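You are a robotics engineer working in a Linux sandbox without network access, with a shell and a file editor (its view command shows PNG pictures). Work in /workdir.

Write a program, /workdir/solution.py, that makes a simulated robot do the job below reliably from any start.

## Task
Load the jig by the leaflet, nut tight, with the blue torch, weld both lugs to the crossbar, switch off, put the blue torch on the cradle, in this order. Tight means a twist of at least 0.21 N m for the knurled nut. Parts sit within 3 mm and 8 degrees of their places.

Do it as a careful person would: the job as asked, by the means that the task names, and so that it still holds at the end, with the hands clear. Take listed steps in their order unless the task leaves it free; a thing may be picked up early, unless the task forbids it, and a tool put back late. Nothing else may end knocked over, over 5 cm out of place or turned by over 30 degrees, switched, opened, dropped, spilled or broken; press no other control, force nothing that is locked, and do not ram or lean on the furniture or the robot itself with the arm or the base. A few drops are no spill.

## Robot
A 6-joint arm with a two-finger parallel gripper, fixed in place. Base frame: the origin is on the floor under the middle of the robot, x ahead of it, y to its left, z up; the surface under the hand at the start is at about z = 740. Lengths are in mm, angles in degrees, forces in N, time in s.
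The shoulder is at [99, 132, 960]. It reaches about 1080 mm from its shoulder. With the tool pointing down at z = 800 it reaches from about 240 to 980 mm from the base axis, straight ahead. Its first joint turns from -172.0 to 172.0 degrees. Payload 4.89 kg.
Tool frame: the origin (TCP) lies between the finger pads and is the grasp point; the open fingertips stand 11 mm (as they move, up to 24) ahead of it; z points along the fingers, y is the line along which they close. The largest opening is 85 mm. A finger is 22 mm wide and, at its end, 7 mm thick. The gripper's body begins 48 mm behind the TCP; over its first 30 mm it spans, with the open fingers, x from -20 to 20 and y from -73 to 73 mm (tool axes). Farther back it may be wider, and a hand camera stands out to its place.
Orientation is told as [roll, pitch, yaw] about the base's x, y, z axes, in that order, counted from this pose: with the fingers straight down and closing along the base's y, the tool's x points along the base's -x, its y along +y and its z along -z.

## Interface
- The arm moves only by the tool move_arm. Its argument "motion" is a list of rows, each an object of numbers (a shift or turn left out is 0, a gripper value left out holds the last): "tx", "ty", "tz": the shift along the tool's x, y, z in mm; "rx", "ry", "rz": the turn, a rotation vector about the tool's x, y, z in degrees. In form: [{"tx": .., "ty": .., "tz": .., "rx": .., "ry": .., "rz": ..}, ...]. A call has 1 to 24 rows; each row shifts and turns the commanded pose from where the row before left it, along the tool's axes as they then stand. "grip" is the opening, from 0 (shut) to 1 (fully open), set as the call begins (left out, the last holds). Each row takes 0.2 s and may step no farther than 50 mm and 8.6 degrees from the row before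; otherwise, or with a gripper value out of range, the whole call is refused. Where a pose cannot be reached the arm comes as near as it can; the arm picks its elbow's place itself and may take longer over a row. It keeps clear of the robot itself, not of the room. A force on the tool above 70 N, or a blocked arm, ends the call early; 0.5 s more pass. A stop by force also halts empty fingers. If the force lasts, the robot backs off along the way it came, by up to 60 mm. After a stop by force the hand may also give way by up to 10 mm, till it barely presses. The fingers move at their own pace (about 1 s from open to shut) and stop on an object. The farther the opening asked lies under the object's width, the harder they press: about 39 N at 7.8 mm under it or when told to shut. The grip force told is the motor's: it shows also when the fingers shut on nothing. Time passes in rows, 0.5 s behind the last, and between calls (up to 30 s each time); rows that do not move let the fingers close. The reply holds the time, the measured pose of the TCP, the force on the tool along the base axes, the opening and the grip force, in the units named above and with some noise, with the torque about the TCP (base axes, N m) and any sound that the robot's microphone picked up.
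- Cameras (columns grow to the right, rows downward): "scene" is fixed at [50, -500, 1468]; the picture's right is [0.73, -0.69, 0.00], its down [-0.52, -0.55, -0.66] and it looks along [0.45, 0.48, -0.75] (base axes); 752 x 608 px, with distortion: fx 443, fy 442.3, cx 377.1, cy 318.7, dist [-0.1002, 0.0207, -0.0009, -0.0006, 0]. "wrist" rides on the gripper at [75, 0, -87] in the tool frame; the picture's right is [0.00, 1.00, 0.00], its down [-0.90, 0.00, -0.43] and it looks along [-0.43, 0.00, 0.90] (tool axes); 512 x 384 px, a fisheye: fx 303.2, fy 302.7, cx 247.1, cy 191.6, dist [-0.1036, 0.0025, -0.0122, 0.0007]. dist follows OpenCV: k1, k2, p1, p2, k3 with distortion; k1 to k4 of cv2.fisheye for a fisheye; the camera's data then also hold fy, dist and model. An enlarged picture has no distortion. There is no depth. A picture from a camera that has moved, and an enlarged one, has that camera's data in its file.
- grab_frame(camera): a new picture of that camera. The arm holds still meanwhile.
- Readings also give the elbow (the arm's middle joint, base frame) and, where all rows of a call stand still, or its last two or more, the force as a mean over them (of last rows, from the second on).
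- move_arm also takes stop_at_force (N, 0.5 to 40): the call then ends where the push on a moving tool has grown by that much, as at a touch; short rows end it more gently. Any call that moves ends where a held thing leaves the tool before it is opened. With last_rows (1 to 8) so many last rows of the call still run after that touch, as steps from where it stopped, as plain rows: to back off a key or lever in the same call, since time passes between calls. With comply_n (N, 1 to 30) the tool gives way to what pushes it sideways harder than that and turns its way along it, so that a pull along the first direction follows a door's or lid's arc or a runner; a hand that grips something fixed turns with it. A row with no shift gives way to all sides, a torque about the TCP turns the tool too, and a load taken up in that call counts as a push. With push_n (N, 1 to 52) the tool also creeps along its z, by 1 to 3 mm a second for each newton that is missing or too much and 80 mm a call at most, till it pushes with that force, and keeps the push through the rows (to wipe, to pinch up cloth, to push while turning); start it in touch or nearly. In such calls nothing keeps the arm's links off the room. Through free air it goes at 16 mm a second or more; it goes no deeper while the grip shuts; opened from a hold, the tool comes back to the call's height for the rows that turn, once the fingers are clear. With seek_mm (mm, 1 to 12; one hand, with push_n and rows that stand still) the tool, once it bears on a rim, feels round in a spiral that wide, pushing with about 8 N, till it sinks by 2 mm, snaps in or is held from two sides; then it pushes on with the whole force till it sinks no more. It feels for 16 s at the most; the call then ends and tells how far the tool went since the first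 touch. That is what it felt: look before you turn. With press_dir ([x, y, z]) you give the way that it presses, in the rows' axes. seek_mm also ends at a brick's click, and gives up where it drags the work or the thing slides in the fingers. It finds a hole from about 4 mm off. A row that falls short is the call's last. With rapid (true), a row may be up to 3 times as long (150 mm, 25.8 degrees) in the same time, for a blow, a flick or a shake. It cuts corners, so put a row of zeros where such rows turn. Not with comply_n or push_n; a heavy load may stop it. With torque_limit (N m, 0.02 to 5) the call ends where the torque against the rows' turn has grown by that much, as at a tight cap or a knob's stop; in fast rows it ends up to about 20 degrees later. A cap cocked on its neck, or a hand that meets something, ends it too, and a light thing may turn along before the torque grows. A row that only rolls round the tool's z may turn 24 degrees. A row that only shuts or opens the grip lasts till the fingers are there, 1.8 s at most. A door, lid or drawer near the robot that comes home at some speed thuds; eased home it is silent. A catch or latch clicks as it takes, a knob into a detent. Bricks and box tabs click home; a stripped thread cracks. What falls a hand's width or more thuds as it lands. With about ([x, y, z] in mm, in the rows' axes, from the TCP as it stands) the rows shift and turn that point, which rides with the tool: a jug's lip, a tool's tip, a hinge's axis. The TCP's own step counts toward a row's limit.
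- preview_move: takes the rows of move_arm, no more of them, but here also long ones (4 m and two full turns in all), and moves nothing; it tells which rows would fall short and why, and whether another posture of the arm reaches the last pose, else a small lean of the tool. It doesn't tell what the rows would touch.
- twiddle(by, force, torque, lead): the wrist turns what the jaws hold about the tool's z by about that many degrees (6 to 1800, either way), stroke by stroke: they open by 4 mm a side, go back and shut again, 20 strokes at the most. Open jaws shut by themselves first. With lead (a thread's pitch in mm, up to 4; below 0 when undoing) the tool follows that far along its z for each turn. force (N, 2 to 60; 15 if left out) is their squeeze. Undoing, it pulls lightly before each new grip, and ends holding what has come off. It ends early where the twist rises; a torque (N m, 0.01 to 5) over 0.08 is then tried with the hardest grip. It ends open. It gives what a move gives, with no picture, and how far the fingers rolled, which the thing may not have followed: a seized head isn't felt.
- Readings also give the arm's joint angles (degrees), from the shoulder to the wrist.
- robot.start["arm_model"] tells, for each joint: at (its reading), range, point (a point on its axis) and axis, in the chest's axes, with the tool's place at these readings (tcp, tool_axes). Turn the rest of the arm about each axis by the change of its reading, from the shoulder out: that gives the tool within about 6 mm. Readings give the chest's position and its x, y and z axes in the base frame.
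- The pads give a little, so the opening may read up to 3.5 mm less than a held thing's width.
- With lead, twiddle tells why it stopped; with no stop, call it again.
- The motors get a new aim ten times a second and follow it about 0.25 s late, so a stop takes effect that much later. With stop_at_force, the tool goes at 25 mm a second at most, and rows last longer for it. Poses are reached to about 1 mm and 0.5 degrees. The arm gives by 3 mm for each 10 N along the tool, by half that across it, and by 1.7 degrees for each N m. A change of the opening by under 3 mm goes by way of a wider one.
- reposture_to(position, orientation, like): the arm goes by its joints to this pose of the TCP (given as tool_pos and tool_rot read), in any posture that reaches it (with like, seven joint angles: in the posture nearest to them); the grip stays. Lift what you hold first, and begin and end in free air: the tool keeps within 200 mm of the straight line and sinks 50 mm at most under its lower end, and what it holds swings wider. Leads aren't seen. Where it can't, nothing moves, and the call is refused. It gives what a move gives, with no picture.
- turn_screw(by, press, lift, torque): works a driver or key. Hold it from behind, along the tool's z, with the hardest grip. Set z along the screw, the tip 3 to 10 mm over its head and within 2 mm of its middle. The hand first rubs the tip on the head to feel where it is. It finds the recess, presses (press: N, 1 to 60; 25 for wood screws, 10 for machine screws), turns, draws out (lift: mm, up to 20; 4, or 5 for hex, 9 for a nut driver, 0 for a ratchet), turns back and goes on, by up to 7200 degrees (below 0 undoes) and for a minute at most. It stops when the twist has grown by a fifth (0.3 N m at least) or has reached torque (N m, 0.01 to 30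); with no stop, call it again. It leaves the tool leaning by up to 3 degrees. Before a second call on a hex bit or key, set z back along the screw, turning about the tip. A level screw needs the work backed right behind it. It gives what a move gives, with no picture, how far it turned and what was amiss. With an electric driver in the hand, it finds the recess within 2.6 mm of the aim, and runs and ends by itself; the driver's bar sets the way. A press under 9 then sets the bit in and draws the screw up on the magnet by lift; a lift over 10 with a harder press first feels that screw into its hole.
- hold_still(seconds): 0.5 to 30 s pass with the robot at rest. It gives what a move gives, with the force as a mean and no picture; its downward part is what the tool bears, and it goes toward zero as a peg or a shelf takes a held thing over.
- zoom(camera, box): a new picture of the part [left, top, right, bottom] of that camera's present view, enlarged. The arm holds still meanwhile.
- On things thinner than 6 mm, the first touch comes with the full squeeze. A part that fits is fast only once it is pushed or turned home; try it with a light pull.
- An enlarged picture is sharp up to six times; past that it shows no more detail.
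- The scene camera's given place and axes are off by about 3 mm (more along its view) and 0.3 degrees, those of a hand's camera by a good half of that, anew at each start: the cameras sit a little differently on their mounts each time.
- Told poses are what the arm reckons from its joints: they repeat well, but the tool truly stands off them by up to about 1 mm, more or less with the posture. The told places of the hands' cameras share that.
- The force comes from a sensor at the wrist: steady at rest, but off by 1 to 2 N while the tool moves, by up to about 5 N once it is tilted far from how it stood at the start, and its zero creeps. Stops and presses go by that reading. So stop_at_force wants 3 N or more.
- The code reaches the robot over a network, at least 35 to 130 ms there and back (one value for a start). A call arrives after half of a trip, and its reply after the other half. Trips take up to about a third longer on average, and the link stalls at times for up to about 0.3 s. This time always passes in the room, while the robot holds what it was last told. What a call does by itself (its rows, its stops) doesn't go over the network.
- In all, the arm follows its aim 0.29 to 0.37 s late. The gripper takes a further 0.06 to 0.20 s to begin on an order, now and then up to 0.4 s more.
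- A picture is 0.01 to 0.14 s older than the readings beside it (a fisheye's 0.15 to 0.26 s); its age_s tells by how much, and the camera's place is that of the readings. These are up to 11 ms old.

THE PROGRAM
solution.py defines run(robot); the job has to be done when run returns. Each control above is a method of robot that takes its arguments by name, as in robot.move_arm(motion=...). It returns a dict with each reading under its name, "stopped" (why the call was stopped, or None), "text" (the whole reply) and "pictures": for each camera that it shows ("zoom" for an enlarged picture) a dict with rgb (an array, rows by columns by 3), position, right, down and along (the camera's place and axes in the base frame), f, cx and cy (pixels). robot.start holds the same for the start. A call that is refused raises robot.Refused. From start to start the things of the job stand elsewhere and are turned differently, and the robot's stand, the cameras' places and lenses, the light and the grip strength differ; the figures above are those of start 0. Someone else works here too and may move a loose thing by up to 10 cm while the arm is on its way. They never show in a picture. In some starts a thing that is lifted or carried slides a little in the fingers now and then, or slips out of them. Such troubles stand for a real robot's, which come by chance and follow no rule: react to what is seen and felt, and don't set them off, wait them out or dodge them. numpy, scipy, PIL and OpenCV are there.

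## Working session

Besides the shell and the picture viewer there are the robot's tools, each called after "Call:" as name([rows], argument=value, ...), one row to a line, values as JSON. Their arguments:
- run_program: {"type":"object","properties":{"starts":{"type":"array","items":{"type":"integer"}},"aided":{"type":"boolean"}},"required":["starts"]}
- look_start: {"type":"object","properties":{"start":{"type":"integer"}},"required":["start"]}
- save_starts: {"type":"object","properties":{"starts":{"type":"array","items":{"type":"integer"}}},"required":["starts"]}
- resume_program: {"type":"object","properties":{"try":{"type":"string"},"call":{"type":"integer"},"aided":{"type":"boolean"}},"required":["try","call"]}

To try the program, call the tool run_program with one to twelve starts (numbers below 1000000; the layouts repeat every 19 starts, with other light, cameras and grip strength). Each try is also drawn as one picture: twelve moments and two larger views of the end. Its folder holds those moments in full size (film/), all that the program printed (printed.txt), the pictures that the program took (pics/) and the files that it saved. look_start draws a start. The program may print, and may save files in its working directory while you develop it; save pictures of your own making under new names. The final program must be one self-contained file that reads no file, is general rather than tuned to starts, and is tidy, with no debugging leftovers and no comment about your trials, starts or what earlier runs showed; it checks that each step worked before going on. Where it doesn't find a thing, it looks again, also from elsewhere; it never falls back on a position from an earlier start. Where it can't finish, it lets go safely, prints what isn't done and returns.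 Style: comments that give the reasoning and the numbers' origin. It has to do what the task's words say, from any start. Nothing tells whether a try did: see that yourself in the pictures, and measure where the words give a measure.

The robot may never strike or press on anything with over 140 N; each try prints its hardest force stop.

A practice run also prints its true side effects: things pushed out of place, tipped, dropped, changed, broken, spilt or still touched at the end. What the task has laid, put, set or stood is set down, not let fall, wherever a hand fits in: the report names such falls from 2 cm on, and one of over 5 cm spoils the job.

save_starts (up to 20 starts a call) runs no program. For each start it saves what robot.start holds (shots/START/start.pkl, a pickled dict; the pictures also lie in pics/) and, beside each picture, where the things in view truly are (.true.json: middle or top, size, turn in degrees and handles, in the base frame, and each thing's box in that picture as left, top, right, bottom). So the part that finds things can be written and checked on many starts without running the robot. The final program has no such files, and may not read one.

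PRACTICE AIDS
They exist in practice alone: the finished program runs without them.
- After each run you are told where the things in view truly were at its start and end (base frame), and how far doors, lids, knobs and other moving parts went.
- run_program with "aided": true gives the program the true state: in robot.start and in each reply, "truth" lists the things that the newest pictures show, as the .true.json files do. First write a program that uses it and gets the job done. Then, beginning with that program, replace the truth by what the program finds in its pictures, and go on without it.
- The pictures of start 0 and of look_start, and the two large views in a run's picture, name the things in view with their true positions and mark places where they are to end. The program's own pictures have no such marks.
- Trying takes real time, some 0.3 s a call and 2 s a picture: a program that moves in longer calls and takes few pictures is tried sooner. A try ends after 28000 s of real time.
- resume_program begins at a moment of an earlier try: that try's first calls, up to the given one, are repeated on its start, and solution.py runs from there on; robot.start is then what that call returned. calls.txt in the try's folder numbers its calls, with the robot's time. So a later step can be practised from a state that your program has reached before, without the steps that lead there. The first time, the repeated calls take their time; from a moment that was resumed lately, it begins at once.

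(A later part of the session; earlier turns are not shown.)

```bash
cd /workdir; cat dev/src/5_arm.py dev/src/6_plan.py
```

```text
# ---------------------------------------------------------------- the arm

# From the arm's model: the first joint's place, the wrist's offset from it, and the lengths of the links.
BASE, SIDESTEP, UPPER_ARM, FOREARM, WRIST, HAND = vec(60, 0, 960), 134, 425, 392, 100, 242
TOUCH = 6  # a push that the wrist's sensor tells safely from its own noise


class Upset(Exception):
    """Something didn't go as planned; the step has to begin again with a fresh look."""


class Lost(Upset):
    """A thing isn't where it was thought to be."""


def posture(tool):
    """First joint, last joint and points along wrist and forearm, elbow up; None if out of easy reach."""
    wrist = tool.p - HAND * tool.axis - BASE
    if norm(wrist[:2]) < 230:
        return None
    first = heading(wrist) - math.degrees(math.asin(SIDESTEP / norm(wrist[:2])))
    out, side = turn(Z * first).T[:2]
    link = unit(np.cross(tool.axis, side))
    knee = wrist - WRIST * link - SIDESTEP * side
    bend = (knee @ knee - UPPER_ARM ** 2 - FOREARM ** 2) / (2 * UPPER_ARM * FOREARM)
    last = math.degrees(math.atan2(tool.R[:, 0] @ np.cross(link, tool.axis), -tool.R[:, 0] @ link))
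    if not -0.93 < bend < 0.993 or abs(first) > 165 or abs(last) > 170 or abs(tool.axis @ side) > 0.9:
        return None
    shoulder = math.atan2(knee @ out, knee[2]) - math.atan2(FOREARM * math.sqrt(1 - bend ** 2),
                                                            UPPER_ARM + FOREARM * bend)
    elbow = UPPER_ARM * (math.sin(shoulder) * out + math.cos(shoulder) * Z)
    chain = [wrist, wrist - WRIST * link, knee, knee + 0.3 * (elbow - knee)]
    return first, last, BASE + np.array(chain + [(a + b) / 2 for a, b in zip(chain, chain[1:])])


def between(a, b, step):
    """The poses of the rows from a to b. The tool turns the way round that the last joint allows."""
    def lean_and_yaw(tool):
        lean = swing(-Z, tool.axis)
        yaw, joints = heading(-lean.T @ tool.R[:, 0]), posture(tool)
        middle = joints[0] - joints[1] if joints else heading(tool.p)
        return np.r_[turn_of(lean), middle + wrap(yaw - middle)]

    first, last = lean_and_yaw(a), lean_and_yaw(b)
    if norm(turn_of(b.R @ a.R.T)) < 5 and norm(b.p - a.p) < 150:
        last[3] = first[3] + wrap(last[3] - first[3])
    rows = max(1, math.ceil(norm(b.p - a.p) / step), math.ceil((norm((last - first)[:3]) + abs(last - first)[3]) / 8))
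    poses = []
    for t in np.arange(1, rows + 1) / rows:
        angles = first + t * (last - first)
        poses.append(Pose(a.p + t * (b.p - a.p), turn(angles[:3]) @ tool_down(angles[3])))
    return poses


def one_row(a, b):
    return norm(b.p - a.p) < 49.5 and norm(turn_of(b.R @ a.R.T)) < 8.5


class Arm:
    def __init__(self, robot):
        self.robot, self.reading = robot, robot.start
        self.lens = robot.start["pictures"]["wrist"]
        self.mount = CAMERA

    @property
    def pose(self):
        rotation = Rotation.from_euler("xyz", self.reading["tool_rot"], degrees=True)
        return Pose(self.reading["tool_pos"], rotation.as_matrix() @ tool_down(0))

    @property
    def opening(self):
        return self.reading["opening"]

    def follow(self, poses, rest=0, **options):
        """Go through the poses, a row each, then stand still for `rest` rows. Tells why it stopped, if it did."""
        poses = list(poses) + list(poses[-1:]) * rest
        while poses:
            # A call begins where the arm truly is, which may be a little short of the last row.
            if not one_row(self.pose, poses[0]):
                poses[:1] = between(self.pose, poses[0], 40)
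            rows = []
            for a, b in zip([self.pose] + poses, poses[:24]):
                step = a.inverse @ b
                rows.append(dict(zip(("tx", "ty", "tz", "rx", "ry", "rz"), np.r_[step.p, turn_of(step.R)].tolist())))
            self.reading = self.robot.move_arm(motion=rows, **options)
            if self.reading["stopped"]:
                return self.reading["stopped"]
            del poses[:24]
        return None

    def move(self, target, step=40, **options):
        return self.follow(between(self.pose, target, step), **options)

    def feel(self, target, force=TOUCH, step=5):
        """Go slowly, and stop at a touch."""
        return self.move(target, step, stop_at_force=force)

    def grip(self, opening):
        self.reading = self.robot.move_arm(motion=[{"tx": 0}], grip=opening / 85)

    def picture(self, point, half):
        """An enlarged picture that reaches about `half` mm round a point."""
        q = (self.pose @ self.mount).inverse(point)
        size = vec(*self.lens["rgb"].shape[1::-1])
        reach = np.clip(self.lens["f"] * math.atan(half / norm(q)), 30, size.min() / 2 - 1)
        centre = np.clip(pixels(self.lens, q[None])[0], reach, size - reach)
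        box = [int(round(edge)) for edge in (*(centre - reach), *(centre + reach))]
        data = self.robot.zoom(camera="wrist", box=box)["pictures"]["zoom"]
        return Picture(data, self.pose.p, self.opening, self.mount)


# ---------------------------------------------------------------- planning

CRUISE = TABLE + 105  # nothing that moves across the table hangs lower: a pin on the jig stands 91 high
SIGHT = turn(Y * -11) @ Z  # a line of sight in the tool's frame, midway between the fingers and the picture's top


def lowest(tool, points):
    balls = tool(HAND_BALLS[:, :3])[:, 2] - HAND_BALLS[:, 3]
    return min(tool(points)[:, 2].min(), balls.min())


def clearance(tool, points, room):
    """How far the arm and these points of the tool's frame keep from everything; -inf if out of reach."""
    joints = posture(tool)
    if joints is None:
        return -math.inf
    centres = np.vstack([tool(HAND_BALLS[:, :3]), joints[2]])
    radii = np.r_[HAND_BALLS[:, 3], [65] * len(joints[2])]
    gaps = np.minimum(room.distance(centres, 90), centres[:, 2] - TABLE) - radii
    gap = min(lowest(tool, points) - TABLE, gaps.min())
    return gap if gap < 0 else min(gap, room.distance(tool(points)).min())


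def way_out(tool, points, room):
    """The least gap on the way from a pose up to cruising height, and its end.

    Straight up is best; beside tall things and at the end of the arm's reach a slanting way is taken.
    """
    rise, best = CRUISE - lowest(tool, points), (-math.inf, tool)
    if rise < 2:
        return 20, tool
    for slant in [Z] + ring(0.5, 1) + ring(1.2, 1):
        top = tool.shifted(rise * slant)
        gap = posture(top) and min(clearance(pose, points, room) for pose in between(tool, top, 12)[::-1])
        if gap and gap > best[0] + 2:
            best = (gap, top)
        if best[0] > 4:
            break
    return best


def route(start, target, points, room):
    """Rows from start across to the target: as low as is clear, and drawn in where the reach ends."""
    def above(tool, z, pull):
        return Pose(np.r_[tool.p[:2] - pull * unit(tool.p[:2]), max(z, tool.p[2])], tool.R)

    turning = between(start, Pose(start.p, target.R), 40)
    safe = CRUISE + max(tool.p[2] - lowest(tool, points) for tool in [start] + turning)
    best = (-math.inf, None)
    for rise, pull in itertools.product((0, 40, 90, 160, 260), (0, 60, 160)):
        z = max(safe, min(start.p[2], target.p[2])) + rise
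        stops = [start, above(start, z, pull), above(target, z, pull), target]
        legs = [between(a, b, 40) if norm(a.p - b.p) + norm(turn_of(a.R @ b.R.T)) > 1 else []
                for a, b in zip(stops, stops[1:])]
        # The ends were checked when they were chosen; the way across has to keep well clear.
        gap = min([clearance(tool, points, room) + 8 for tool in legs[0] + legs[2] + legs[1][-1:]]
                  + [clearance(tool, points, room) for tool in legs[1][:-1]] + [20])
        if gap > best[0]:
            best = (gap, (legs[0] + legs[1] + legs[2])[:-1] + [target])
        if gap >= 10:
            break
    if best[0] < 3:
        raise Upset("no clear way for the arm")
    return best[1]


def cheapest(options, extra):
    """The option with the least sum of its own cost and a dearer one, worked out only as far as needed."""
    best = (math.inf, None)
    for cost, option in sorted(options, key=lambda o: o[0]):
        if cost >= best[0]:
            break
        total = cost + extra(option)
        if total < best[0]:
            best = (total, option)
    return best


def wrist_cost(tool, last=0.0):
    """For turning the last joint from `last`, and for coming near its ends."""
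    joints = posture(tool)
    if joints is None or abs(joints[1]) > 155:
        return math.inf
    return abs(joints[1] - last) / 600 + (max(0, abs(joints[1]) - 110) / 60) ** 2


def lean_cost(tool):
    lean = angle(tool.axis, -Z)
    return math.inf if lean > 62 else (lean / 40) ** 2 + (tool.R[2, 1] / 0.3) ** 2


def crowding(tool, openings, room, rise):
    """The cost of the hand standing there, going straight up by `rise` and on from there: infinite if it touches."""
    wide = hand_points(max(openings))
    if any(clearance(tool, hand_points(opening), room) < 1.5 for opening in openings):
        return math.inf
    gap = min(clearance(tool.shifted(Z * up), wide, room) for up in np.linspace(7, rise, 4))
    if gap >= 2:
        gap = min(gap, way_out(tool.shifted(Z * rise), wide, room)[0])
    return math.inf if gap < 2 else (max(0, 8 - gap) / 4) ** 2


def headroom(part, grip, pose):
    """How far the hand has to rise from this grip to be clear of the part."""
    return pose(part.body)[:, 2].max() + 8 - (pose @ grip)(hand_points(part.width + 8))[:, 2].min()


def viewpoint(point, yaw, pitch, distance, side=0):
    """The tool's pose from which the camera sees a point from that far, and `side` degrees from straight ahead."""
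    R = tool_down(yaw, pitch)
    return Pose(point - distance * R @ turn(X * side) @ SIGHT - R @ CAMERA.p, R)


def stereo_views(points, distance, room, last):
    """Two poses from which the camera sees these points from 32 degrees apart, with little in between."""
    def blocking(pair):
        if min(clearance(tool, hand_points(85), room) for tool in pair) < 12:
            return math.inf
        return 3 * sum(room.hide(points, (tool @ CAMERA).p).mean() for tool in pair)

    centre, options = (points.min(0) + points.max(0)) / 2, []
    for yaw, pitch in itertools.product(range(0, 360, 30), (-5, 10, -20, -35)):
        pair = [viewpoint(centre, yaw, pitch, distance, side) for side in (16, -16)]
        options.append((sum(wrist_cost(tool, last) for tool in pair) + abs(pitch + 5) / 100, pair))
    pair = cheapest(options, blocking)[1]
    if pair is None:
        raise Upset("no place to look from")
    return pair


@functools.lru_cache(None)
def grips(part):
    """Ways to grip a part, as (cost, the tool in the part's frame); the pads close along the part's y."""
    found, tip, own = [], fingertip(part.width), Solids([(part, Pose())])
    yaws, pitches = ([0], np.arange(-120, 121, 7.5)) if part.round else ((0, 180), (0, 10, -10, 20, -20))
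    for yaw, pitch, (rank, bite) in itertools.product(yaws, pitches, enumerate(part.bites)):
        for deeper in (0, -2, 2, 5) if abs(pitch) > 20 else [0]:
            R = tool_down(yaw, pitch)
            tool = Pose(bite - (tip - deeper) * R[:, 2], R)
            x, _, z = tool.inverse(part.flank).T
            share = min(1.0, ((abs(x) < 11) & (z < tip) & (z > tip - 37)).sum() / part.full)
            if share > 0.35 and own.distance(tool(hand_points(part.width + 4))).min() > 1.9:
                found.append((3 * (1 - share) ** 2 + 0.04 * rank, tool))
    return found


def spins(part):
    return [Pose(R=turn(Z * a)) for a in range(0, 360, 15)] if part.round else [Pose()]


def pick_options(part, pose, last):
    """Grips on a part where it is, as (cost, (the part's pose, the grip, the opening to come with))."""
    corners = grid((-11, 11), [0], [fingertip(part.width)])
    for start, (cost, grip) in itertools.product([pose @ spin for spin in spins(part)], grips(part)):
        tool = start @ grip
        cost += lean_cost(tool)
        if cost < math.inf and tool(corners)[:, 2].min() > TABLE + 1.4:
            cost += wrist_cost(tool, last)
            for play, tight in ((16, 0), (8, 0.8)):
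                yield cost + tight, (start, grip, part.width + play)


def plan_place(part, grip, goals, room):
    """The cost and the pose of the best way to have a part in this grip at one of the goals."""
    options = [(lean_cost(goal @ grip) + wrist_cost(goal @ grip), goal) for goal in goals
               if goal.R[2] @ grip.axis < -0.45]
    openings = (part.width, part.width + 8)
    return cheapest(options, lambda goal: crowding(goal @ grip, openings, room, headroom(part, grip, goal)))


def resting(part, spot, R):
    """The pose of a part, turned by R, that rests on a spot."""
    return Pose(spot - Z * (part.body @ R[2]).min(), R)


def alike(part, pose):
    return [pose @ spin @ Pose(R=like) for spin in spins(part) for like in part.likes]


Plan = collections.namedtuple("Plan", "cost start grip opening goal")


def plan_carry(part, pose, goals, room, last):
    """A grip that is clear both where the part is and at one of the goals, or None. `last`: the last joint now."""
    placing = functools.lru_cache(None)(lambda grip: plan_place(part, grip, goals, room))

    def rest_of_cost(option):
        start, grip, opening = option
        cost = crowding(start @ grip, (part.width, opening), room, headroom(part, grip, start))
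        return cost if cost == math.inf else cost + placing(grip)[0]

    cost, option = cheapest(pick_options(part, pose, last), rest_of_cost)
    return option and Plan(cost, *option, placing(option[1])[1])
```

```bash
cd /workdir; sed -n 1,370p dev/src/7_job.py
```

```text
# ---------------------------------------------------------------- the job

FIRM = 15  # a push at which a move that should be free is broken off, if it may rub a little
SEATED = 2.5  # how near to its place a part has to come; the job allows 3


class Workshop:
    """What the robot knows of the room, and how it moves and looks in it."""

    def __init__(self, robot):
        self.robot, self.arm = robot, Arm(robot)
        self.jig = None
        self.fixed = []  # (shape, pose) of the jig, the furniture and the parts loaded so far
        self.loose = []  # (part, pose) of those still lying about
        self.mirages = []  # where a survey saw a part that a close look didn't bear out
        self.bumps = []  # (shape, pose) of where the fingertips met something unseen in this step
        self.held = None  # (shape, the tool in its frame)
        self.surveys = 0
        self.stale = True  # whether the loose parts have to be looked for before the next step

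    def others(self, *without):
        return [thing for thing in self.fixed + self.loose + self.bumps if thing not in without]

    def last_joint(self):
        return self.arm.reading["joint angles"][-1]

    def hand(self, opening=0):
        """Points of the hand and of what it holds, in the tool's frame."""
        points = hand_points(min(85, round(max(self.arm.opening, opening))))
        if self.held:
            shape, grip = self.held
            points = np.vstack([points, grip.inverse(shape.body)])
        return points

    def check(self, stop=None):
        """After a move: is the load still in the fingers, and did the move get to its end?"""
        if self.held and self.arm.opening < 5:
            name, self.held = self.held[0].name, None
            raise Lost(f"the {name} slipped out of the fingers")
        if stop:
            raise Upset(stop)

    def rise(self):
        """Up to cruising height."""
        top = way_out(self.arm.pose, self.hand(), Solids(self.others()))[1]
        if norm(top.p - self.arm.pose.p) > 2:
            self.check(self.arm.feel(top, FIRM, 10))

    def travel(self, target, opening=None, down=True, rest=0):
        """Up, across and, slowly and ready to stop at a touch, down to the target."""
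        self.rise()
        room, points = Solids(self.others()), self.hand(opening or 0)
        top = way_out(target, points, room)[1]
        grip = {} if opening is None else {"grip": opening / 85}
        self.check(self.arm.follow(route(self.arm.pose, top, points, room), rest, **grip))
        if down and top is not target:
            self.check(self.arm.follow(between(top, target, 10), rest, stop_at_force=TOUCH))

    def look(self, point, yaw, pitch, distance, half):
        """A picture of a point; where the view is out of reach, the camera looks out to it from nearer the robot."""
        room = Solids(self.others())
        for less in range(0, 45, 5):
            tool = viewpoint(point, yaw, pitch - less, distance)
            if clearance(tool, hand_points(85), room) > 12 and wrist_cost(tool) < math.inf:
                self.travel(tool, 85, rest=2)
                return self.arm.picture(point, half)
        return None

    def close_up(self, shape, pose, others):
        """Two near pictures of a thing, from different sides."""
        points = pose(shape.points)
        half = max(50, shape.radius + 15)
        views = stereo_views(points[::len(points) // 40 + 1], max(240, 2.2 * half), Solids(others), self.last_joint())
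        pictures = []
        for tool in sorted(views, key=lambda tool: norm(tool.p - self.arm.pose.p)):
            self.travel(tool, 85, rest=2)
            pictures.append(self.arm.picture((points.min(0) + points.max(0)) / 2, half))
        return pictures

    def glimpses(self):
        """The pictures of the start, then more from a sweep round the robot."""
        for camera in ("wrist", "scene"):
            yield Picture(self.robot.start["pictures"][camera])
        begin = heading(self.arm.pose.p)
        for step in (0, 35, -35, 70, -70, 105, -105):
            azimuth = begin - math.copysign(1, begin) * step
            tool = Pose(turn(Z * azimuth) @ vec(560, 0, TABLE + 340), tool_down(azimuth))
            if posture(tool):
                self.travel(tool, rest=2)
                yield Picture(self.robot.grab_frame(camera="wrist")["pictures"]["wrist"])

    def find_jig(self):
        """Find the jig, and learn from it how the hand camera truly sits."""
        for rough in filter(None, map(spot_jig, self.glimpses())):
            for skew in (0, 15):
                self.fixed, facing = [(JIG, rough)], heading(rough.R[:, 0]) + skew
                views = ((-90, 10), (0, 10), (90, 10), (0, -20))
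                pictures = [self.look(rough.p, facing + yaw, pitch, 300, 140) for yaw, pitch in views]
                pictures = [picture for picture in pictures if picture]
                jig, mount, score = calibrate(JIG, rough, pictures, CAMERA)
                if score > 0.8 and len(pictures) >= 3:
                    self.jig, self.arm.mount, self.fixed = jig, mount, [(JIG, jig)]
                    return True
        raise GiveUp("the jig wasn't found")

    def seems(self, part, pose):
        """Whether a part only seems to be there: the jig's label and the cradle's foot have the look of brass."""
        yellow = Solids([(Shape().block((-112, 40, 0), (10, 28, 40)), self.jig),
                         (Shape().block((0, 0, -90), (75, 36, 40)), dict(self.fixed)[CRADLE])])
        return ((part in (NUT, SPACER) and yellow.distance(pose.p)[0] < 0)
                or any(part is seen and norm(pose.p - place.p) < 10 for seen, place in self.mirages))

    def wanted(self):
        counts = {part: part.count - sum(shape is part for shape, _ in self.fixed) for part in PARTS}
        return {part: count for part, count in counts.items() if count > 0}

    def survey(self):
        """Look over the whole table, from other places each time, and note where everything is."""
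        du, dv = ((0, 0), (40, 115), (-50, -70), (70, 40))[self.surveys % 4]
        self.surveys += 1
        # The pictures are 340 wide on the table and overlap by a third.
        lanes = [self.jig((u + du, v * side + dv, -16))
                 for u, side in ((-35, 1), (195, -1)) for v in range(-460, 461, 230)]
        if norm(lanes[-1] - self.arm.pose.p) < norm(lanes[0] - self.arm.pose.p):
            lanes.reverse()
        pictures = [self.look(point, heading(self.jig.R[:, 0]), 10, 430, 170) for point in lanes]
        overview = Overview([picture for picture in pictures if picture], self.jig((90, 0, 0)), (310, 700), self.jig.R)
        if CRADLE not in dict(self.fixed):
            self.fixed = find_fixtures(overview, self.jig) or self.fixed
        if CRADLE in dict(self.fixed):
            found = find_parts(overview, self.wanted(), self.loose, self.fixed, self.seems)
            self.loose = [(part, squared(part, pose)) for part, pose in found]

    def take_stock(self, needed):
        """Survey till all is found; after two surveys it is enough to have found the part needed next."""
        for attempt in range(5):
            self.survey()
            kinds = [part for part, _ in self.loose]
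            if len(kinds) == sum(self.wanted().values()) or (attempt and needed in kinds):
                self.stale = False
                return
            if attempt == 2:
                self.mirages = []
        raise GiveUp(f"no {needed.name} was found")

    def free_spots(self, part, room):
        """Points of the table's top that have room for a part and the fingers, the nearest to the jig first."""
        spots = self.jig(grid(range(-60, 101, 40), range(-480, 481, 30), [-16]))
        spots = spots[room.distance(spots + 16 * Z, 200) > part.radius + 35]
        return sorted(spots, key=lambda spot: norm(spot - self.jig.p))

    def release(self, opening, up):
        self.held = None
        self.arm.grip(opening)
        self.check(self.arm.feel(self.arm.pose.shifted(up * Z), FIRM))

    def regard_held(self):
        """See how the thing truly sits in the fingers now."""
        shape, grip = self.held
        expected = self.arm.pose @ grip.inverse
        picture = self.arm.picture(expected(shape.points).mean(0), shape.radius + 20)
        pose, score = in_fingers(shape, expected, picture, self.others())
        if score < 0.35:
            raise Upset(f"the {shape.name} doesn't sit in the fingers as it should")
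        self.held = shape, pose.inverse @ picture.tool


class Loader(Workshop):
    """Takes parts from where they lie to where they belong."""

    def examine(self, thing):
        """Take a close look at a loose part. Returns its new entry and the pictures."""
        part, guess = thing
        pictures = self.close_up(part, guess, self.others(thing))
        pose, score = pinpoint(part, guess, pictures, self.others(thing))
        self.loose.remove(thing)
        if score < 0.45:
            self.mirages.append(thing)
            raise Lost(f"the {part.name} isn't where it was seen")
        self.loose.append((part, pose))
        return self.loose[-1], pictures

    def plan(self, thing, goals, *without):
        return plan_carry(*thing, goals, Solids(self.others(thing, *without)), self.last_joint())

    def plan_aside(self, thing, goal=None):
        """A plan to set a part down on a free spot of the table; with a goal, so that it can go there next."""
        part, pose = thing
        room = Solids(self.others(thing))
        # A round part that is upside down takes two quarter turns, with a rest on its side in between.
        rest = turn(X * 99.5 if part is PIN else X * 90) if part.round and pose.axis[2] < 0.2 else np.eye(3)
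        for spot in self.free_spots(part, room)[:24:6]:
            plans = []
            for yaw in [0] if part.round and rest[2, 2] > 0.9 else range(0, 360, 45):
                there = resting(part, spot, turn(Z * yaw) @ rest)
                onward = goal and plan_carry(part, there, alike(part, goal), room, 0)
                plan = (onward or not goal) and self.plan(thing, alike(part, there))
                if plan:
                    plans.append((plan.cost + (onward.cost if onward else 0), plan))
            if plans:
                return min(plans, key=lambda option: option[0])[1]
        return None

    def pick(self, thing, pictures, plan):
        part, others = thing[0], self.others(thing)
        up = headroom(part, plan.grip, plan.start)
        self.travel((plan.start @ plan.grip).shifted(up * Z), plan.opening, rest=2)
        # A last look from just above: the part may have been moved while the arm was on its way.
        pictures = pictures + [self.arm.picture(plan.start.p, part.radius + 20)]
        slack = (2, 2, 0.5, 0.5, 0.5, 0.1 if part.round else 2)
        pose = fit(part, plan.start, pictures, others, slack, reaches=(1.5, 0.8))[0]
        self.loose.remove(thing)
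        if any(seen.score(pose) < 0.4 for seen in sightings(part, pose, pictures[-1:], others)):
            raise Lost(f"the {part.name} has been moved")
        tool = pose @ plan.grip
        self.loose.append((part, squared(part, pose)))
        self.check(self.arm.move(tool.shifted(up * Z)))
        if self.arm.feel(tool, step=4) and norm(self.arm.pose.p - tool.p) > 2.5:
            # It isn't known which finger met it, so the next grip keeps off the places of both.
            for side in (1, -1):
                spot = vec(0, side * (plan.opening / 2 + 3.5), fingertip(plan.opening) + 2)
                self.bumps.append((Shape().block(spot, (11, 3.5, 2)), self.arm.pose))
            self.arm.feel(self.arm.pose.shifted(up * Z), FIRM)
            raise Upset(f"the fingers met something on the way to the {part.name}")
        self.arm.grip(0)
        self.loose.pop()
        self.bumps = []
        if not -4 < self.arm.opening - part.width < 2:
            self.release(plan.opening, up)
            raise Lost(f"the fingers didn't close on the {part.name}")
        self.held = part, plan.grip @ Pose(tool.inverse(self.arm.pose.p) * (1, 0, 1))
        self.check(self.arm.feel(tool.shifted(up * Z), FIRM, 4))

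    def put(self, goal, depth):
        """Lower the held part over its guide till it sits, and let go. Where it misses, try round about."""
        part = self.held[0]
        # A lug passes the crossbar's top edge 2.5 mm off, and comes in sideways just over its peg.
        aside = self.jig.R @ vec(0, -2.5, 0) if part is LUG and depth else vec(0, 0, 0)
        # The first shifted try is away from the crossbar.
        misses = np.array(ring(0.9, 0, 4) + ring(1.7, 0, 6)) @ (self.jig.R @ turn(Z * -90)).T
        for attempt, miss in enumerate([vec(0, 0, 0)] * 2 + list(misses)):
            if not miss.any():
                self.travel((goal @ self.held[1]).shifted(Z * (depth + 5) + aside), down=False, rest=2)
                self.regard_held()
            tool = (goal @ self.held[1]).shifted(miss)
            if clearance(tool, hand_points(part.width), Solids(self.others())) < 0:
                raise Upset(f"the {part.name} has shifted too far in the fingers")
            over = tool.shifted(Z * (depth + 3))
            if not (self.arm.feel(over.shifted(aside), step=8) or self.arm.move(over)):
                self.arm.feel(tool.shifted(-3 * Z), 8, max(2, (depth + 7) / 23))
            self.check()
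            if SEATED < self.arm.pose.p[2] - tool.p[2] < depth - 6:
                self.ease_home(tool)
            here = self.arm.pose.p
            # A part that stops again, well onto its guide, may only hang lower in the fingers than it seemed to.
            if here[2] - tool.p[2] < (min(7, depth - 7) if attempt and depth else SEATED):
                return self.release(part.width + 8, headroom(part, self.held[1], goal))
            self.check(self.arm.feel(Pose(np.r_[here[:2], max(over.p[2], here[2] + 3)], tool.R), FIRM))
        raise Upset(f"the {part.name} won't go to its place")

    def ease_home(self, tool):
        """Work a part that binds on its guide farther down, giving way sideways."""
        for _ in range(3):
            here = self.arm.pose
            self.arm.move(here.shifted(Z * (tool.p[2] - 2 - here.p[2])), 1.5, stop_at_force=16, comply_n=2.5)
            self.check()
            if self.arm.pose.p[2] - tool.p[2] < SEATED or here.p[2] - self.arm.pose.p[2] < 1:
                return

    def set_down(self):
        """Set the held part on a free spot of the table just as it hangs, to take it anew from there."""
        (part, grip), room = self.held, Solids(self.others())
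        poses = [resting(part, spot, (self.arm.pose @ grip.inverse).R) for spot in self.free_spots(part, room)[:30]]
        pose = max(poses, key=lambda pose: min(6, clearance((pose @ grip).shifted(Z * 10), self.hand(), room)))
        self.travel((pose @ grip).shifted(Z * 25))
        self.arm.feel((pose @ grip).shifted(-6 * Z), step=2)
        self.check()
        self.loose.append((part, squared(part, pose)))
        self.release(part.width + 8, headroom(part, grip, pose))

    def set_aside(self, thing, goal=None):
        thing, pictures = self.examine(thing)
        plan = self.plan_aside(thing, goal)
        if not plan:
            raise Lost(f"there is no grip on the {thing[0].name}")
        self.pick(thing, pictures, plan)
        self.put(plan.goal, 0)
        self.loose.append((thing[0], squared(thing[0], plan.goal)))

    def make_room(self, thing, goal):
        """Move what keeps a part from its place: the part itself to a handier spot, or else its neighbour."""
        part, pose = thing
        if not self.plan_aside(thing, goal):
            for other in self.loose:
                near = min(norm(other[1].p - place.p) for place in (pose, goal)) < other[0].radius + 120
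                if other is not thing and near and self.plan(thing, alike(part, goal) + alike(part, pose), other):
                    return self.set_aside(other)
        return self.set_aside(thing, goal)

    def seat(self, part, goal, *without):
        """Where a part truly sits on its guide, and how sure that is."""
        others, slack = self.others(*without), (1, 1, 3, 1, 1, 0.1 if part.round else 3)
        pictures = self.close_up(part, goal, others)
        tries = [fit(part, goal.shifted(Z * up), pictures, others, slack) for up in (0, -8, 6, 12, 20, 30)]
        return max(tries, key=lambda t: t[1] - 0.003 * norm(t[0].p - goal.p))

    def try_step(self, part, place, depth):
        """One go at a step of the leaflet. It tells whether the part is loaded: a go may only make room."""
        if self.held:
            self.set_down()
        if self.stale:
            self.take_stock(part)
        goal = self.jig @ place
        goals = alike(part, goal)
        # Of two alike, the one nearer the jig goes first: it is the likelier to be in the way.
        things = sorted((t for t in self.loose if t[0] is part), key=lambda t: norm(t[1].p - self.jig.p))
        if not things:
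            raise Lost(f"no {part.name} is in sight")
        thing = next((t for t in things if self.plan(t, goals)), things[0])
        for other in self.loose:
            if other is not thing and Solids([other]).distance(goal(part.body)).min() < 4:
                return self.set_aside(other)
        thing, pictures = self.examine(thing)
        plan = self.plan(thing, goals)
        if not plan and self.bumps:
            self.bumps = []
            raise Lost(f"something unseen is in the way to the {part.name}")
        if not plan:
            return self.make_room(thing, goal)
        self.pick(thing, pictures, plan)
        self.put(plan.goal, depth)
        pose, score = self.seat(part, goal)
        if score < 0.45:
            raise Lost(f"the {part.name} isn't seen in its place")
        # The job allows 3 mm and 8 degrees. A nut may rest at any height on the thread.
        if norm(pose.p - goal.p) > (9 if part is NUT else 2.8) or angle(pose.axis, goal.axis) > 5:
            self.loose.append((part, squared(part, pose)))
            raise Upset(f"the {part.name} doesn't sit right")
        self.fixed.append((part, goal))
        return True

    def try_tighten(self):
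        """Run the nut down. It is tight when the twist has risen and it is seen to lie on the strap."""
        nut, tight = dict(self.fixed)[NUT], self.jig((0, 38, 64))
        # The fingertips end 3.5 above the strap.
        grips = [Pose(nut.p + Z * (fingertip(NUT.width) - 4.5), tool_down(yaw)) for yaw in range(0, 360, 15)]
        tool = min(grips, key=wrist_cost)
        self.travel(tool.shifted(Z * 20), NUT.width + 16)
        self.check(self.arm.move(tool.shifted(Z * 20)) or self.arm.feel(tool, step=2))
        for _ in range(6):
            # 0.3 N m leaves a margin over the 0.21 asked for. The stud is an M8: 1.25 mm a turn.
            self.arm.reading = self.robot.twiddle(by=1800, force=15, torque=0.3, lead=1.25)
            if self.arm.reading["stopped"] or tool.p[2] - self.arm.pose.p[2] > nut.p[2] - tight[2] + 2:
                break
        firm = "torque" in (self.arm.reading["stopped"] or "")
        self.release(NUT.width + 16, 25)
        pose, score = self.seat(NUT, Pose(tight), self.fixed[-1])
        self.fixed[-1] = NUT, Pose(np.r_[tight[:2], np.clip(pose.p[2], tight[2], nut.p[2])]) if score > 0.45 else nut
        return firm and score > 0.45 and pose.p[2] - tight[2] < SEATED


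class Welder(Loader):
    """Works the torch. Its button clicks on and off; one hand can press it only while the cradle bears the torch."""

    def __init__(self, robot):
        super().__init__(robot)
        self.live = False
        self.home = None  # the torch's pose on the cradle
```

```bash
cd /workdir; sed -n 371,560p dev/src/7_job.py; cat dev/tail.py dev/drop.py dev/drops.py dev/dbg.py
```

```text
        self.taken = None  # the grip in which it left the cradle
        self.regrips = 0
        self.unwelded = {}  # for each seam, a picture from before
        self.gaps = collections.Counter()  # for each seam, how many passes in a row left a gap

    def torch_things(self):
        return [thing for thing in self.fixed if thing[0] in (TORCH, LEAD)]

    def note_torch(self, pose):
        self.fixed = [thing for thing in self.fixed if thing not in self.torch_things()]
        if pose:
            self.fixed += [(TORCH, pose), (LEAD, pose)]

    def locate_torch(self):
        guess, others = dict(self.fixed).get(TORCH, self.home), self.others(*self.torch_things())
        pictures = self.close_up(TORCH, guess, others)
        tries = [fit(TORCH, guess @ Pose(X * along), pictures, others, (4, 4, 3, 3, 2, 4)) for along in (0, 8, -8)]
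        pose, score = max(tries, key=lambda t: t[1])
        if score < 0.4:
            raise Upset("the torch isn't seen on its cradle")
        self.note_torch(pose)
        self.home = self.home or pose
        return pose

    def press_button(self):
        """Press the button with the shut fingers; it has switched if it clicked."""
        torch = self.locate_torch()
        room, options = Solids(self.others()), []
        for yaw, pitch in itertools.product(range(0, 360, 30), (0, -10, -20)):
            R = tool_down(heading(torch.R[:, 0]) + yaw, pitch)
            # Leaning fingers press with an edge.
            tool = Pose(torch(BUTTON) - R @ vec(7 if pitch else 0, 0, fingertip(0)), R)
            options.append((wrist_cost(tool, self.last_joint()) + abs(pitch) / 10, tool))
        tool = cheapest(options, lambda tool: crowding(tool.shifted(Z * 10), [0], room, 25))[1]
        if tool is None:
            raise Upset("the button is out of reach")
        self.travel(tool.shifted(Z * 25), 0)
        self.check(self.arm.feel(tool.shifted(Z * 8)))
        self.arm.feel(tool.shifted(-9 * Z), 10, 1)  # the button goes in by 4, and the arm gives by 3
        clicked = "click" in self.arm.reading["text"]
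        self.live ^= clicked
        self.check(self.arm.move(tool.shifted(Z * 25), 10))
        if not clicked:
            raise Upset("the button didn't click")

    def take_torch(self):
        """Grip the handle from above, at its balance; leaning back, if the reach allows, shows the camera more."""
        torch = self.locate_torch()
        room = Solids(self.others(*self.torch_things()))
        options = [((20 - pitch) / 10, Pose((10, 0, 10), tool_down(180, pitch))) for pitch in range(20, -31, -5)]
        grip = cheapest(options, lambda grip: crowding(torch @ grip, (30, 54), room, 40))[1]
        if grip is None:
            raise Upset("the torch is out of reach")
        tool = torch @ grip
        self.travel(tool.shifted(Z * 40), 54)
        self.check(self.arm.move(tool.shifted(Z * 40)) or self.arm.feel(tool))
        self.arm.grip(0)
        if not 26 < self.arm.opening < 33:
            self.release(54, 40)
            raise Upset("the fingers didn't close on the torch")
        self.note_torch(None)
        self.taken = grip @ Pose(tool.inverse(self.arm.pose.p) * (1, 0, 1))
        self.held = TORCH, self.taken
        self.check(self.arm.feel(tool.shifted(Z * 30), FIRM + 3))  # it weighs 3 N

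    def rest_torch(self):
        """Lower the torch into its cradle till that bears it, and let go."""
        self.travel((self.home @ self.held[1]).shifted(Z * 30), down=False, rest=2)
        self.regard_held()
        tool = self.home @ self.held[1]
        self.check(self.arm.feel(tool.shifted(Z * 22)) or self.arm.move(tool.shifted(Z * 22)))
        self.arm.feel(tool.shifted(-5 * Z), 8, 1.5)
        self.check()
        if self.arm.pose.p[2] - tool.p[2] > 4:
            self.arm.feel(tool.shifted(Z * 30), FIRM + 3)
            raise Upset("the torch doesn't sink into its cradle")
        self.note_torch(self.home)
        self.release(54, 40)

    def view_seam(self, seam):
        """A picture down into a seam's corner, past the side of the held torch."""
        self.travel(viewpoint(seam((0, -50, 0)), heading(seam.R[:, 0]) - 90, 20, 290, -17), rest=2)
        return self.arm.picture(seam.p, 34)

    def run_bead(self, seam, first, last):
        """Lead the wire along the corner. The welder's label asks for 3 to 8 mm/s: a millimetre a row makes 5."""
        level = seam.R @ turn(Z * 90)  # a level torch points its nozzle into the corner at 50 degrees

        def tool(u, back=0):
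            return Pose(seam((u, -0.9, 0.4)) - level @ (WIRE_TIP + back * NOZZLE), level) @ self.held[1]

        self.travel(tool(first + 2.5, 25), rest=2)
        self.regard_held()
        # From one picture the wire of a torch that has slid is less sure than that of one fresh from the cradle.
        if norm(self.held[1].inverse.p - self.taken.inverse.p) > 3 and self.regrips < 2:
            self.regrips += 1
            self.rest_torch()
            raise Upset("the torch slid in the fingers")
        self.check(self.arm.move(tool(first + 2.5, 10), 10, rest=1))
        run = [tool(u) for u in np.arange(first, last - 0.1, -1.02)]
        self.check(self.arm.follow([tool(first + 1.5, 3)] + run + [tool(last - 1, 8), tool(last - 1, 25)]))

    def try_weld(self, middle):
        """Weld a lug's 44 mm seam, or the stretch of it that shows no bead yet."""
        seam = self.jig @ Pose((middle, -20, 28))
        if not self.held:
            if not self.live:
                self.press_button()
            self.take_torch()
        picture = self.view_seam(seam)
        # A bead changes over a third of the strip; without one, next to nothing changes.
        bare = np.flatnonzero(bead_cover(self.unwelded.setdefault(middle, picture), picture, seam) < 0.12)
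        if len(bare):
            self.run_bead(seam, 5.5 * bare[-1] - 16, 5.5 * bare[0] - 22.5)
            bare = np.flatnonzero(bead_cover(self.unwelded[middle], self.view_seam(seam), seam) < 0.12)
        if len(bare) == 8:
            self.live = False
            self.rest_torch()
            raise Upset("the torch struck no arc")
        self.gaps[middle] = self.gaps[middle] + 1 if len(bare) else 0
        return self.gaps[middle] in (0, 3)  # yet more passes might burn through the tube

    def try_switch_off(self):
        if self.held and self.held[0] is TORCH:
            self.rest_torch()
        if self.live:
            self.press_button()
        return True

    def try_put_away(self):
        """Take the torch, now off, and put it squarely on its cradle for good."""
        if not self.held:
            self.take_torch()
        self.rest_torch()
        return norm(self.locate_torch().p - self.home.p) < 8

    def try_empty_hand(self):
        if self.held and self.held[0] is not TORCH:
            self.set_down()
        return self.try_switch_off()

    def withdraw(self):
        if self.held:
            # Nothing better has worked: lower the thing till it bears on something, and let go.
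            self.arm.feel(self.arm.pose.shifted(Z * (TABLE - 5 - lowest(self.arm.pose, self.hand()))))
            self.release(self.arm.opening + 10, 50)
        if self.jig:
            self.travel(Pose(self.jig((0, -100, 260)), tool_down(heading(self.jig.p))), 85)
        return True

    def persist(self, action, *arguments):
        """Try an action till it tells that it worked."""
        for _ in range(10):
            try:
                if action(*arguments):
                    return
            except (Upset, self.robot.Refused) as upset:
                print("Once more:", upset)
                self.stale |= isinstance(upset, Lost)
        raise GiveUp("it went wrong too often")


def run(robot):
    job = Welder(robot)
    agenda = ([("find the jig", job.find_jig)]
              + [(f"load a {step.part.name}", job.try_step, *step) for step in STEPS]
              + [("tighten the nut", job.try_tighten),
                 ("weld the first lug", job.try_weld, 45), ("weld the second lug", job.try_weld, -45),
                 ("switch off", job.try_switch_off), ("put the torch on the cradle", job.try_put_away)])
    # However the job goes, the torch is left off and the hand empty and out of the way.
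    closing = [("set down the load and leave the torch off", job.try_empty_hand), ("take the hand away", job.withdraw)]
    undone = []
    for item in agenda + closing:
        name, action, *arguments = item
        if undone and item not in closing:
            undone.append(name)
            continue
        try:
            job.persist(action, *arguments)
        except GiveUp as reason:
            print(f"Can't {name}: {reason}.")
            undone.append(name)
    if any(job.gaps.values()):
        undone.append("close a gap in a bead")
    print(f"Not done: {', '.join(undone)}." if undone else "The job is done.")


# ================= DEBUG TAIL
import pickle, time, traceback, sys
LOG=[]; _T=[0.0]; TRUTH={}
def fmt(v): return np.array2string(np.asarray(v,float),precision=1,suppress_small=True,floatmode='fixed').replace('  ',' ').replace('[ ','[')
class Spy:
    def __init__(s,r): s.r=r; s.start=r.start; s.Refused=r.Refused; s.n=0; s.job=None; s.z=0
    def __getattr__(s,name):
        f=getattr(s.r,name)
        def g(**kw):
            s.n+=1; s.z+=name=='zoom'; r=f(**kw); _T[0]=r.get('t',_T[0])
            for t in r.get('truth') or []:
                if 'centre' in t: TRUTH.setdefault(t['name'],[]).insert(0,t)
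            if 'tool_pos' in r:
                opts={k:(round(v,2) if isinstance(v,float) else v) for k,v in kw.items() if k!='motion'}
                extra=[l[:110] for l in r['text'].split('\n') if l.startswith(('heard','fingers rolled','the tool went'))]
                j=s.job and s.job.jig
                LOG.append('  #%d t%.0f %s %d %s J%s rot%s F%s T%s op%.1f g%.0f %s %s'%(s.n,r['t'],name[:4],len(kw.get('motion',[])),opts or '',fmt(j.inverse(r['tool_pos']) if j else r['tool_pos']),fmt(r['tool_rot']),fmt(r['contact_force']),r['wrist_torque'],r['opening'],r['grasp_force'],(r['stopped'] or '')[:150],extra or ''))
            else: LOG.append('  #%d %s z%d'%(s.n,name,s.z))
            return r
        return g
def say(*a):
    line='[%d t%.0f] '%(SPY.n,_T[0])+' '.join(map(str,a)); LOG.append(line); return line
def print(*a): sys.stdout.write(say(*a)[:170]+'\n')
PICS=[]
def keep(tag,pictures,**kw):
    PICS.append(dict(tag=tag,n=SPY.n,pics=[dict(lens={k:v for k,v in p.lens.items() if k!='rgb'},tool=(p.tool.p,p.tool.R),cam=(p.camera.p,p.camera.R),op=p.opening,n=p.n) for p in pictures],**kw))
def P(p): return (p.p,p.R)
def W(L): return [(a.name,b.p,b.R) for a,b in L]
def wrapf(owner,name,after):
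    d=globals() if owner is None else None
    f=d[name] if d else getattr(owner,name)
    def g(*a,**k):
        r=f(*a,**k); after(r,*a); return r
    if d: d[name]=g
    else: setattr(owner,name,g)
def JJ(p): return fmt(SPY.job.jig.inverse(p))
wrapf(Arm,'picture',lambda r,*a: setattr(r,'n',SPY.z))
wrapf(None,'calibrate',lambda r,*a: say('cal',fmt(r[0].p),'%.1f'%heading(r[0].R[:,0]),fmt(r[1].p-CAMERA.p),'%.2f'%r[2]))
_ov=[None]
wrapf(Overview,'__init__',lambda r,o,p,c,h,*a: np.size(h)>1 and _ov.__setitem__(0,p))
wrapf(Workshop,'survey',lambda r,j: keep('survey',_ov[0],shape='jig',pose=P(j.jig),others=W(j.fixed),loose=W(j.loose)) or say('survey',len(j.fixed),*['%s%s%s'%(a.name[:3],fmt(j.jig.inverse(b.p).round()).replace('.0',''),'/%d'%angle(b.axis,Z) if b.axis[2]<.99 else '') for a,b in j.loose]))
wrapf(None,'pinpoint',lambda r,part,g,pics,o: (say('exam',part.name,JJ(r[0].p),'tilt %.0f'%angle(r[0].axis,Z),'%.2f'%r[1]),keep('exam',pics,shape=part.name,pose=P(r[0]),guess=P(g),others=W(o))))
def _inf(r,sh,e,pic,o):
    say('hand',sh.name,fmt(pic.tool.R.T@(r[0].p-e.p)),fmt(pic.tool.R.T@turn_of(r[0].R@e.R.T)),'%.2f'%r[1]); keep('hand',[pic],shape=sh.name,pose=P(r[0]),guess=P(e),others=W(o))
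wrapf(None,'in_fingers',_inf)
_last=[None]
wrapf(Workshop,'close_up',lambda r,*a:_last.__setitem__(0,r))
wrapf(Loader,'seat',lambda r,j,part,goal,*w:(say('seat',part.name,fmt(j.jig.R.T@(r[0].p-goal.p)),fmt(turn_of(r[0].R@goal.R.T)),'%.2f'%r[1]),keep('seat',_last[0],shape=part.name,pose=P(r[0]),guess=P(goal),others=W(j.others(*w)))))
wrapf(Welder,'locate_torch',lambda r,j:(say('torch',JJ(r.p),fmt(turn_of(j.jig.R.T@r.R@turn(Z*-90)))),keep('torch',_last[0],shape='torch',pose=P(r),guess=P(r),others=[])))
wrapf(None,'bead_cover',lambda r,a,b,seam: a is b or (say('bead',r.round(2)),keep('bead',[a,b],shape='lug',pose=P(seam),others=[])))
wrapf(Loader,'ease_home',lambda r,j,t: say('ease left %.1f'%(j.arm.pose.p[2]-t.p[2])))
_pick=Loader.pick
def pick(j,thing,pictures,plan):
    say('plan',thing[0].name,'c%.1f lean %d>%d op%d'%(plan.cost,angle((plan.start@plan.grip).axis,-Z),angle((plan.goal@plan.grip).axis,-Z),plan.opening),fmt(plan.grip.p),'to',JJ(plan.goal.p)); return _pick(j,thing,pictures,plan)
Loader.pick=pick
STATES={}
def state(j): return dict(jig=P(j.jig),mount=P(j.arm.mount),fixed=W(j.fixed),loose=W(j.loose),surveys=j.surveys,live=j.live,home=j.home and P(j.home),lens={k:v for k,v in j.arm.lens.items() if k!='rgb'},held=j.held and (j.held[0].name,*P(j.held[1])))
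_persist=Welder.persist
def persist(j,action,*a,**k):
    if j.jig: STATES[SPY.n]=state(j)
    say('==',action.__name__,a[0].name if a and hasattr(a[0],'name') else ''); return _persist(j,action,*a,**k)
Welder.persist=persist
wrapf(Workshop,'__init__',lambda r,j,robot:setattr(SPY,'job',j))
_run=run
def main(robot): _run(robot)
def run(robot):
    global SPY
    SPY=Spy(robot)
    try: main(SPY)
    except Exception: sys.stdout.write(say(traceback.format_exc()[-900:]))
    say('cpu %.0f'%time.process_time())
    open('log.txt','w').write('\n'.join(LOG)+'\n'); pickle.dump(dict(pics=PICS,states=STATES),open('dbg.pkl','wb'))

# ===== practice only: let parts go in mid-air to exercise the recovery
import random
_put=Loader.put; DROPPED=collections.Counter(); RNG=random.Random()
def put(j,goal,depth):
    part=j.held[0]
    if not DROPPED: RNG.seed(round(float(j.jig.p[0]*1000)))
    DROPPED['n']+=1
    if depth and DROPPED[part]<1 and RNG.random()<.75:
        DROPPED[part]+=1
        mode=RNG.random()
        if mode<.65:
            up=RNG.uniform(20,70); j.arm.move(j.arm.pose.shifted(Z*up),10); say('DROP',part.name,'up %.0f'%up)
        else:
            j.rise(); room,points=Solids(j.others()),j.hand()
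            top=way_out((goal@j.held[1]).shifted(Z*(depth+5)),points,room)[1]; rows=route(j.arm.pose,top,points,room)
            k=RNG.randint(1,len(rows)); j.arm.follow(rows[:k]); say('DROP',part.name,'row %d/%d'%(k,len(rows)),JJ(j.arm.pose.p))
        j.arm.grip(part.width+10); j.arm.grip(0); j.check()
    return _put(j,goal,depth)
Loader.put=put
import sys; sys.path.insert(0,'/workdir/dev')
from dbg import *
NM={'locating pin':PIN,'pivot bush':BUSH,'crossbar':BAR,'copper spacer':SPACER,'lug plate':LUG,'clamp strap':STRAP,'knurled nut':NUT}
RUNS=[f.split('/')[-1] for f in sorted(glob.glob('/workdir/runs/01[56]_*'))]
def case(run):
    D=dbg(run); E=D['states']['end']; jig=Pose(*E['jig']); fixed=things(E['fixed'])
    T=[t for t in D['states']['truth'] if t['centre'][2]>730 and not any(a is NM[t['name']] and norm(b.p-t['centre'])<9 for a,b in fixed)]
    return D,jig,fixed,T,[e for e in D['pics'] if e['tag']=='survey'],[e for e in D['pics'] if e['tag']=='close']
if __name__=='__main__':
    out={}
    for run in RUNS:
        D,jig,fixed,T,S,C=case(run)
        for e in C:
            t=e['truth']; out.setdefault(e['shape'],[]).append('%d/%d'%(t['centre'][2]-740,t['tilt']))
    for k,v in out.items(): print(k,len(v),*sorted(v,key=lambda s:int(s.split('/')[1])))
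import sys; sys.path.insert(0,'/workdir/dev')
from viz import *
import core,pickle,glob
SH={s.name:s for s in vars(core).values() if isinstance(s,Shape)}
def folder(run): return sorted(glob.glob('/workdir/runs/*'+run))[-1]
def zooms(run): return sorted(glob.glob(folder(run)+'/pics/*_zoom.png'),key=lambda f:int(f.split('/')[-1].split('_')[0]))
def things(L): return [(SH[n],Pose(p,R)) for n,p,R in L]
def dbg(run):
    f=folder(run); D=pickle.load(open(f+'/dbg.pkl','rb'))
    if '/010_' in f:
        ns=[int(l.split()[0][1:]) for l in open(f+'/log.txt') if l.strip().endswith('zoom')]
        for e in D['pics']:
            for p in e['pics']: p['n']=ns.index(p['n'])+1
    for e in D['pics']:
        def load(e=e):
            out=[]
            for p in e['pics']:
                fn=zooms(run)[p['n']-1]
                q=Picture(dict(p['lens'],rgb=np.array(Image.open(fn).convert('RGB'))),p['tool'][0],p['op']); q.tool=Pose(*p['tool']); q.camera=Pose(*p['cam']); out.append(q)
            return out
        e['load']=load
    return D
def show(run,ns,size=400,cols=4,marks=True):
    D=dbg(run); ims=[]
    for e in D['pics']:
        if e['n'] in ns:
            ims+=[overlay(p,[(SH[e['shape']],Pose(*e['pose']))] if marks else [],things(e['others']),size=size,text='%s %d'%(e['tag'],e['n'])) for p in e['load']()]
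    return ims
def raw(run,ns,size=400): return [Image.open(zooms(run)[n-1]).convert('RGB').resize((size,size)) for n in ns]
if __name__=='__main__':
    montage(show(sys.argv[1],list(map(int,sys.argv[2:]))),4)
```

```bash
cd /workdir; ls runs | tr '\n' ' '; grep -n "spacer" runs/015_start36/log.txt | head -20; cat dev/collect.py
```

```text
002_start4 003_start4 004_start4 005_start4 006_start4 007_start19 007_start20 007_start21 007_start22 008_start23 008_start24 008_start25 008_start26 008_start27 008_start28 008_start29 008_start30 009_start31 009_start32 009_start33 009_start34 009_start35 009_start36 009_start37 010_start20 010_start25 010_start31 011_start38 011_start40 011_start41 011_start42 011_start43 011_start45 011_start47 011_start52 011_start53 011_start54 011_start55 011_start56 012_start38 013_start42 013_start44 013_start45 013_start46 013_start47 013_start48 013_start49 013_start51 013_start58 013_start60 014_start42 014_start44 014_start45 014_start46 014_start47 014_start48 014_start49 014_start51 015_start19 015_start20 015_start21 015_start22 015_start24 015_start26 015_start29 015_start31 015_start33 015_start35 015_start36 015_start37 016_start23 016_start25 016_start27 016_start28 016_start30 016_start32 016_start34 016_start38 016_start40 016_start41 016_start43 016_start55 155:[131 t243] exam spacer [-43.7 -471.1  -6.3] tilt 0 0.93
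156:[131 t243] plan spacer c0.7 lean 14>15 op44 [6.2 0.0 20.1] to [-45.0 -43.3 10.0]
165:[139 t259] DROP spacer up 51
172:[145 t267] exam spacer [255.4 -241.4  -6.3] tilt 0 0.94
173:[145 t267] plan spacer c0.7 lean 0>0 op44 [0.0 0.0 17.4] to [45.0 -43.3 10.0]
182:[153 t286] DROP spacer up 70

# ===== practice only: drop many parts, then picture them with the truth
import random
def main(robot):
    j=Welder(robot); j.find_jig(); j.take_stock(PIN)
    R=random.Random(round(float(j.jig.p[0]*1000)))
    load=R.choice((0,0,0,0,1,1,2))
    for k,(part,place,depth) in enumerate(STEPS[:5]+STEPS[9:]):
        try:
            if k<load: j.persist(j.try_step,part,place,depth); continue
            things=[t for t in j.loose if t[0] is part]
            goal=j.jig@place
            thing,pics=j.examine(things[0]); plan=j.plan(thing,alike(part,goal)) or j.plan(thing,alike(part,thing[1]))
            if not plan: j.loose.remove(thing); j.fixed.append((Shape('x').block((0,0,0),(10,10,10)),thing[1])); continue
            j.pick(thing,pics,plan)
            if R.random()<.6:
                top=way_out(j.arm.pose,j.hand(),Solids(j.others()))[1]; d=top.p-j.arm.pose.p; up=R.uniform(25,70); j.arm.move(j.arm.pose.shifted(d*up/max(d[2],1)),10); say('DROP',part.name,'up %.0f'%up)
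            else:
                j.rise(); room,points=Solids(j.others()),j.hand()
                top=way_out((plan.goal@j.held[1]).shifted(Z*(depth+5)),points,room)[1]; rows=route(j.arm.pose,top,points,room)
                n=R.randint(1,max(1,len(rows)*2//3)); j.arm.follow(rows[:n]); say('DROP',part.name,'row %d/%d'%(n,len(rows)))
            j.arm.grip(part.width+10); j.held=None
        except (Upset,GiveUp,IndexError) as e:
            say('skip',part.name,e)
            if j.held: j.arm.grip(85); j.held=None
    j.fixed=[t for t in j.fixed if t[0].name!='x']; j.loose=[]
    import json
    globals()['find_parts']=lambda *a:[]
    j.surveys=1; TRUTH.clear(); j.survey(); j.survey()
    names={'locating pin':PIN,'pivot bush':BUSH,'crossbar':BAR,'copper spacer':SPACER,'lug plate':LUG,'clamp strap':STRAP,'knurled nut':NUT}
    T=[]
    for n,L in TRUTH.items():
        for t in L:
            if n in names and all(u['name']!=n or norm(vec(*u['centre'])-t['centre'])>6 for u in T): T.append(t)
    for t in T:
        part,c=names[t['name']],vec(*t['centre'])
        if c[2]<730 or part in (LUG,SPACER) or any(a is part and norm(b.p-c)<9 for a,b in j.fixed): continue
        try:
            g=Pose(c+[R.uniform(-2,2),R.uniform(-2,2),0],turn(Z*(t['yaw']+90*(part is BAR))))
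            keep('close',j.close_up(part,g,j.others()),shape=part.name,pose=P(g),others=W(j.fixed),truth=t)
        except Upset as e: say('noview',e)
    STATES['truth']=T; STATES['end']=state(j)
```

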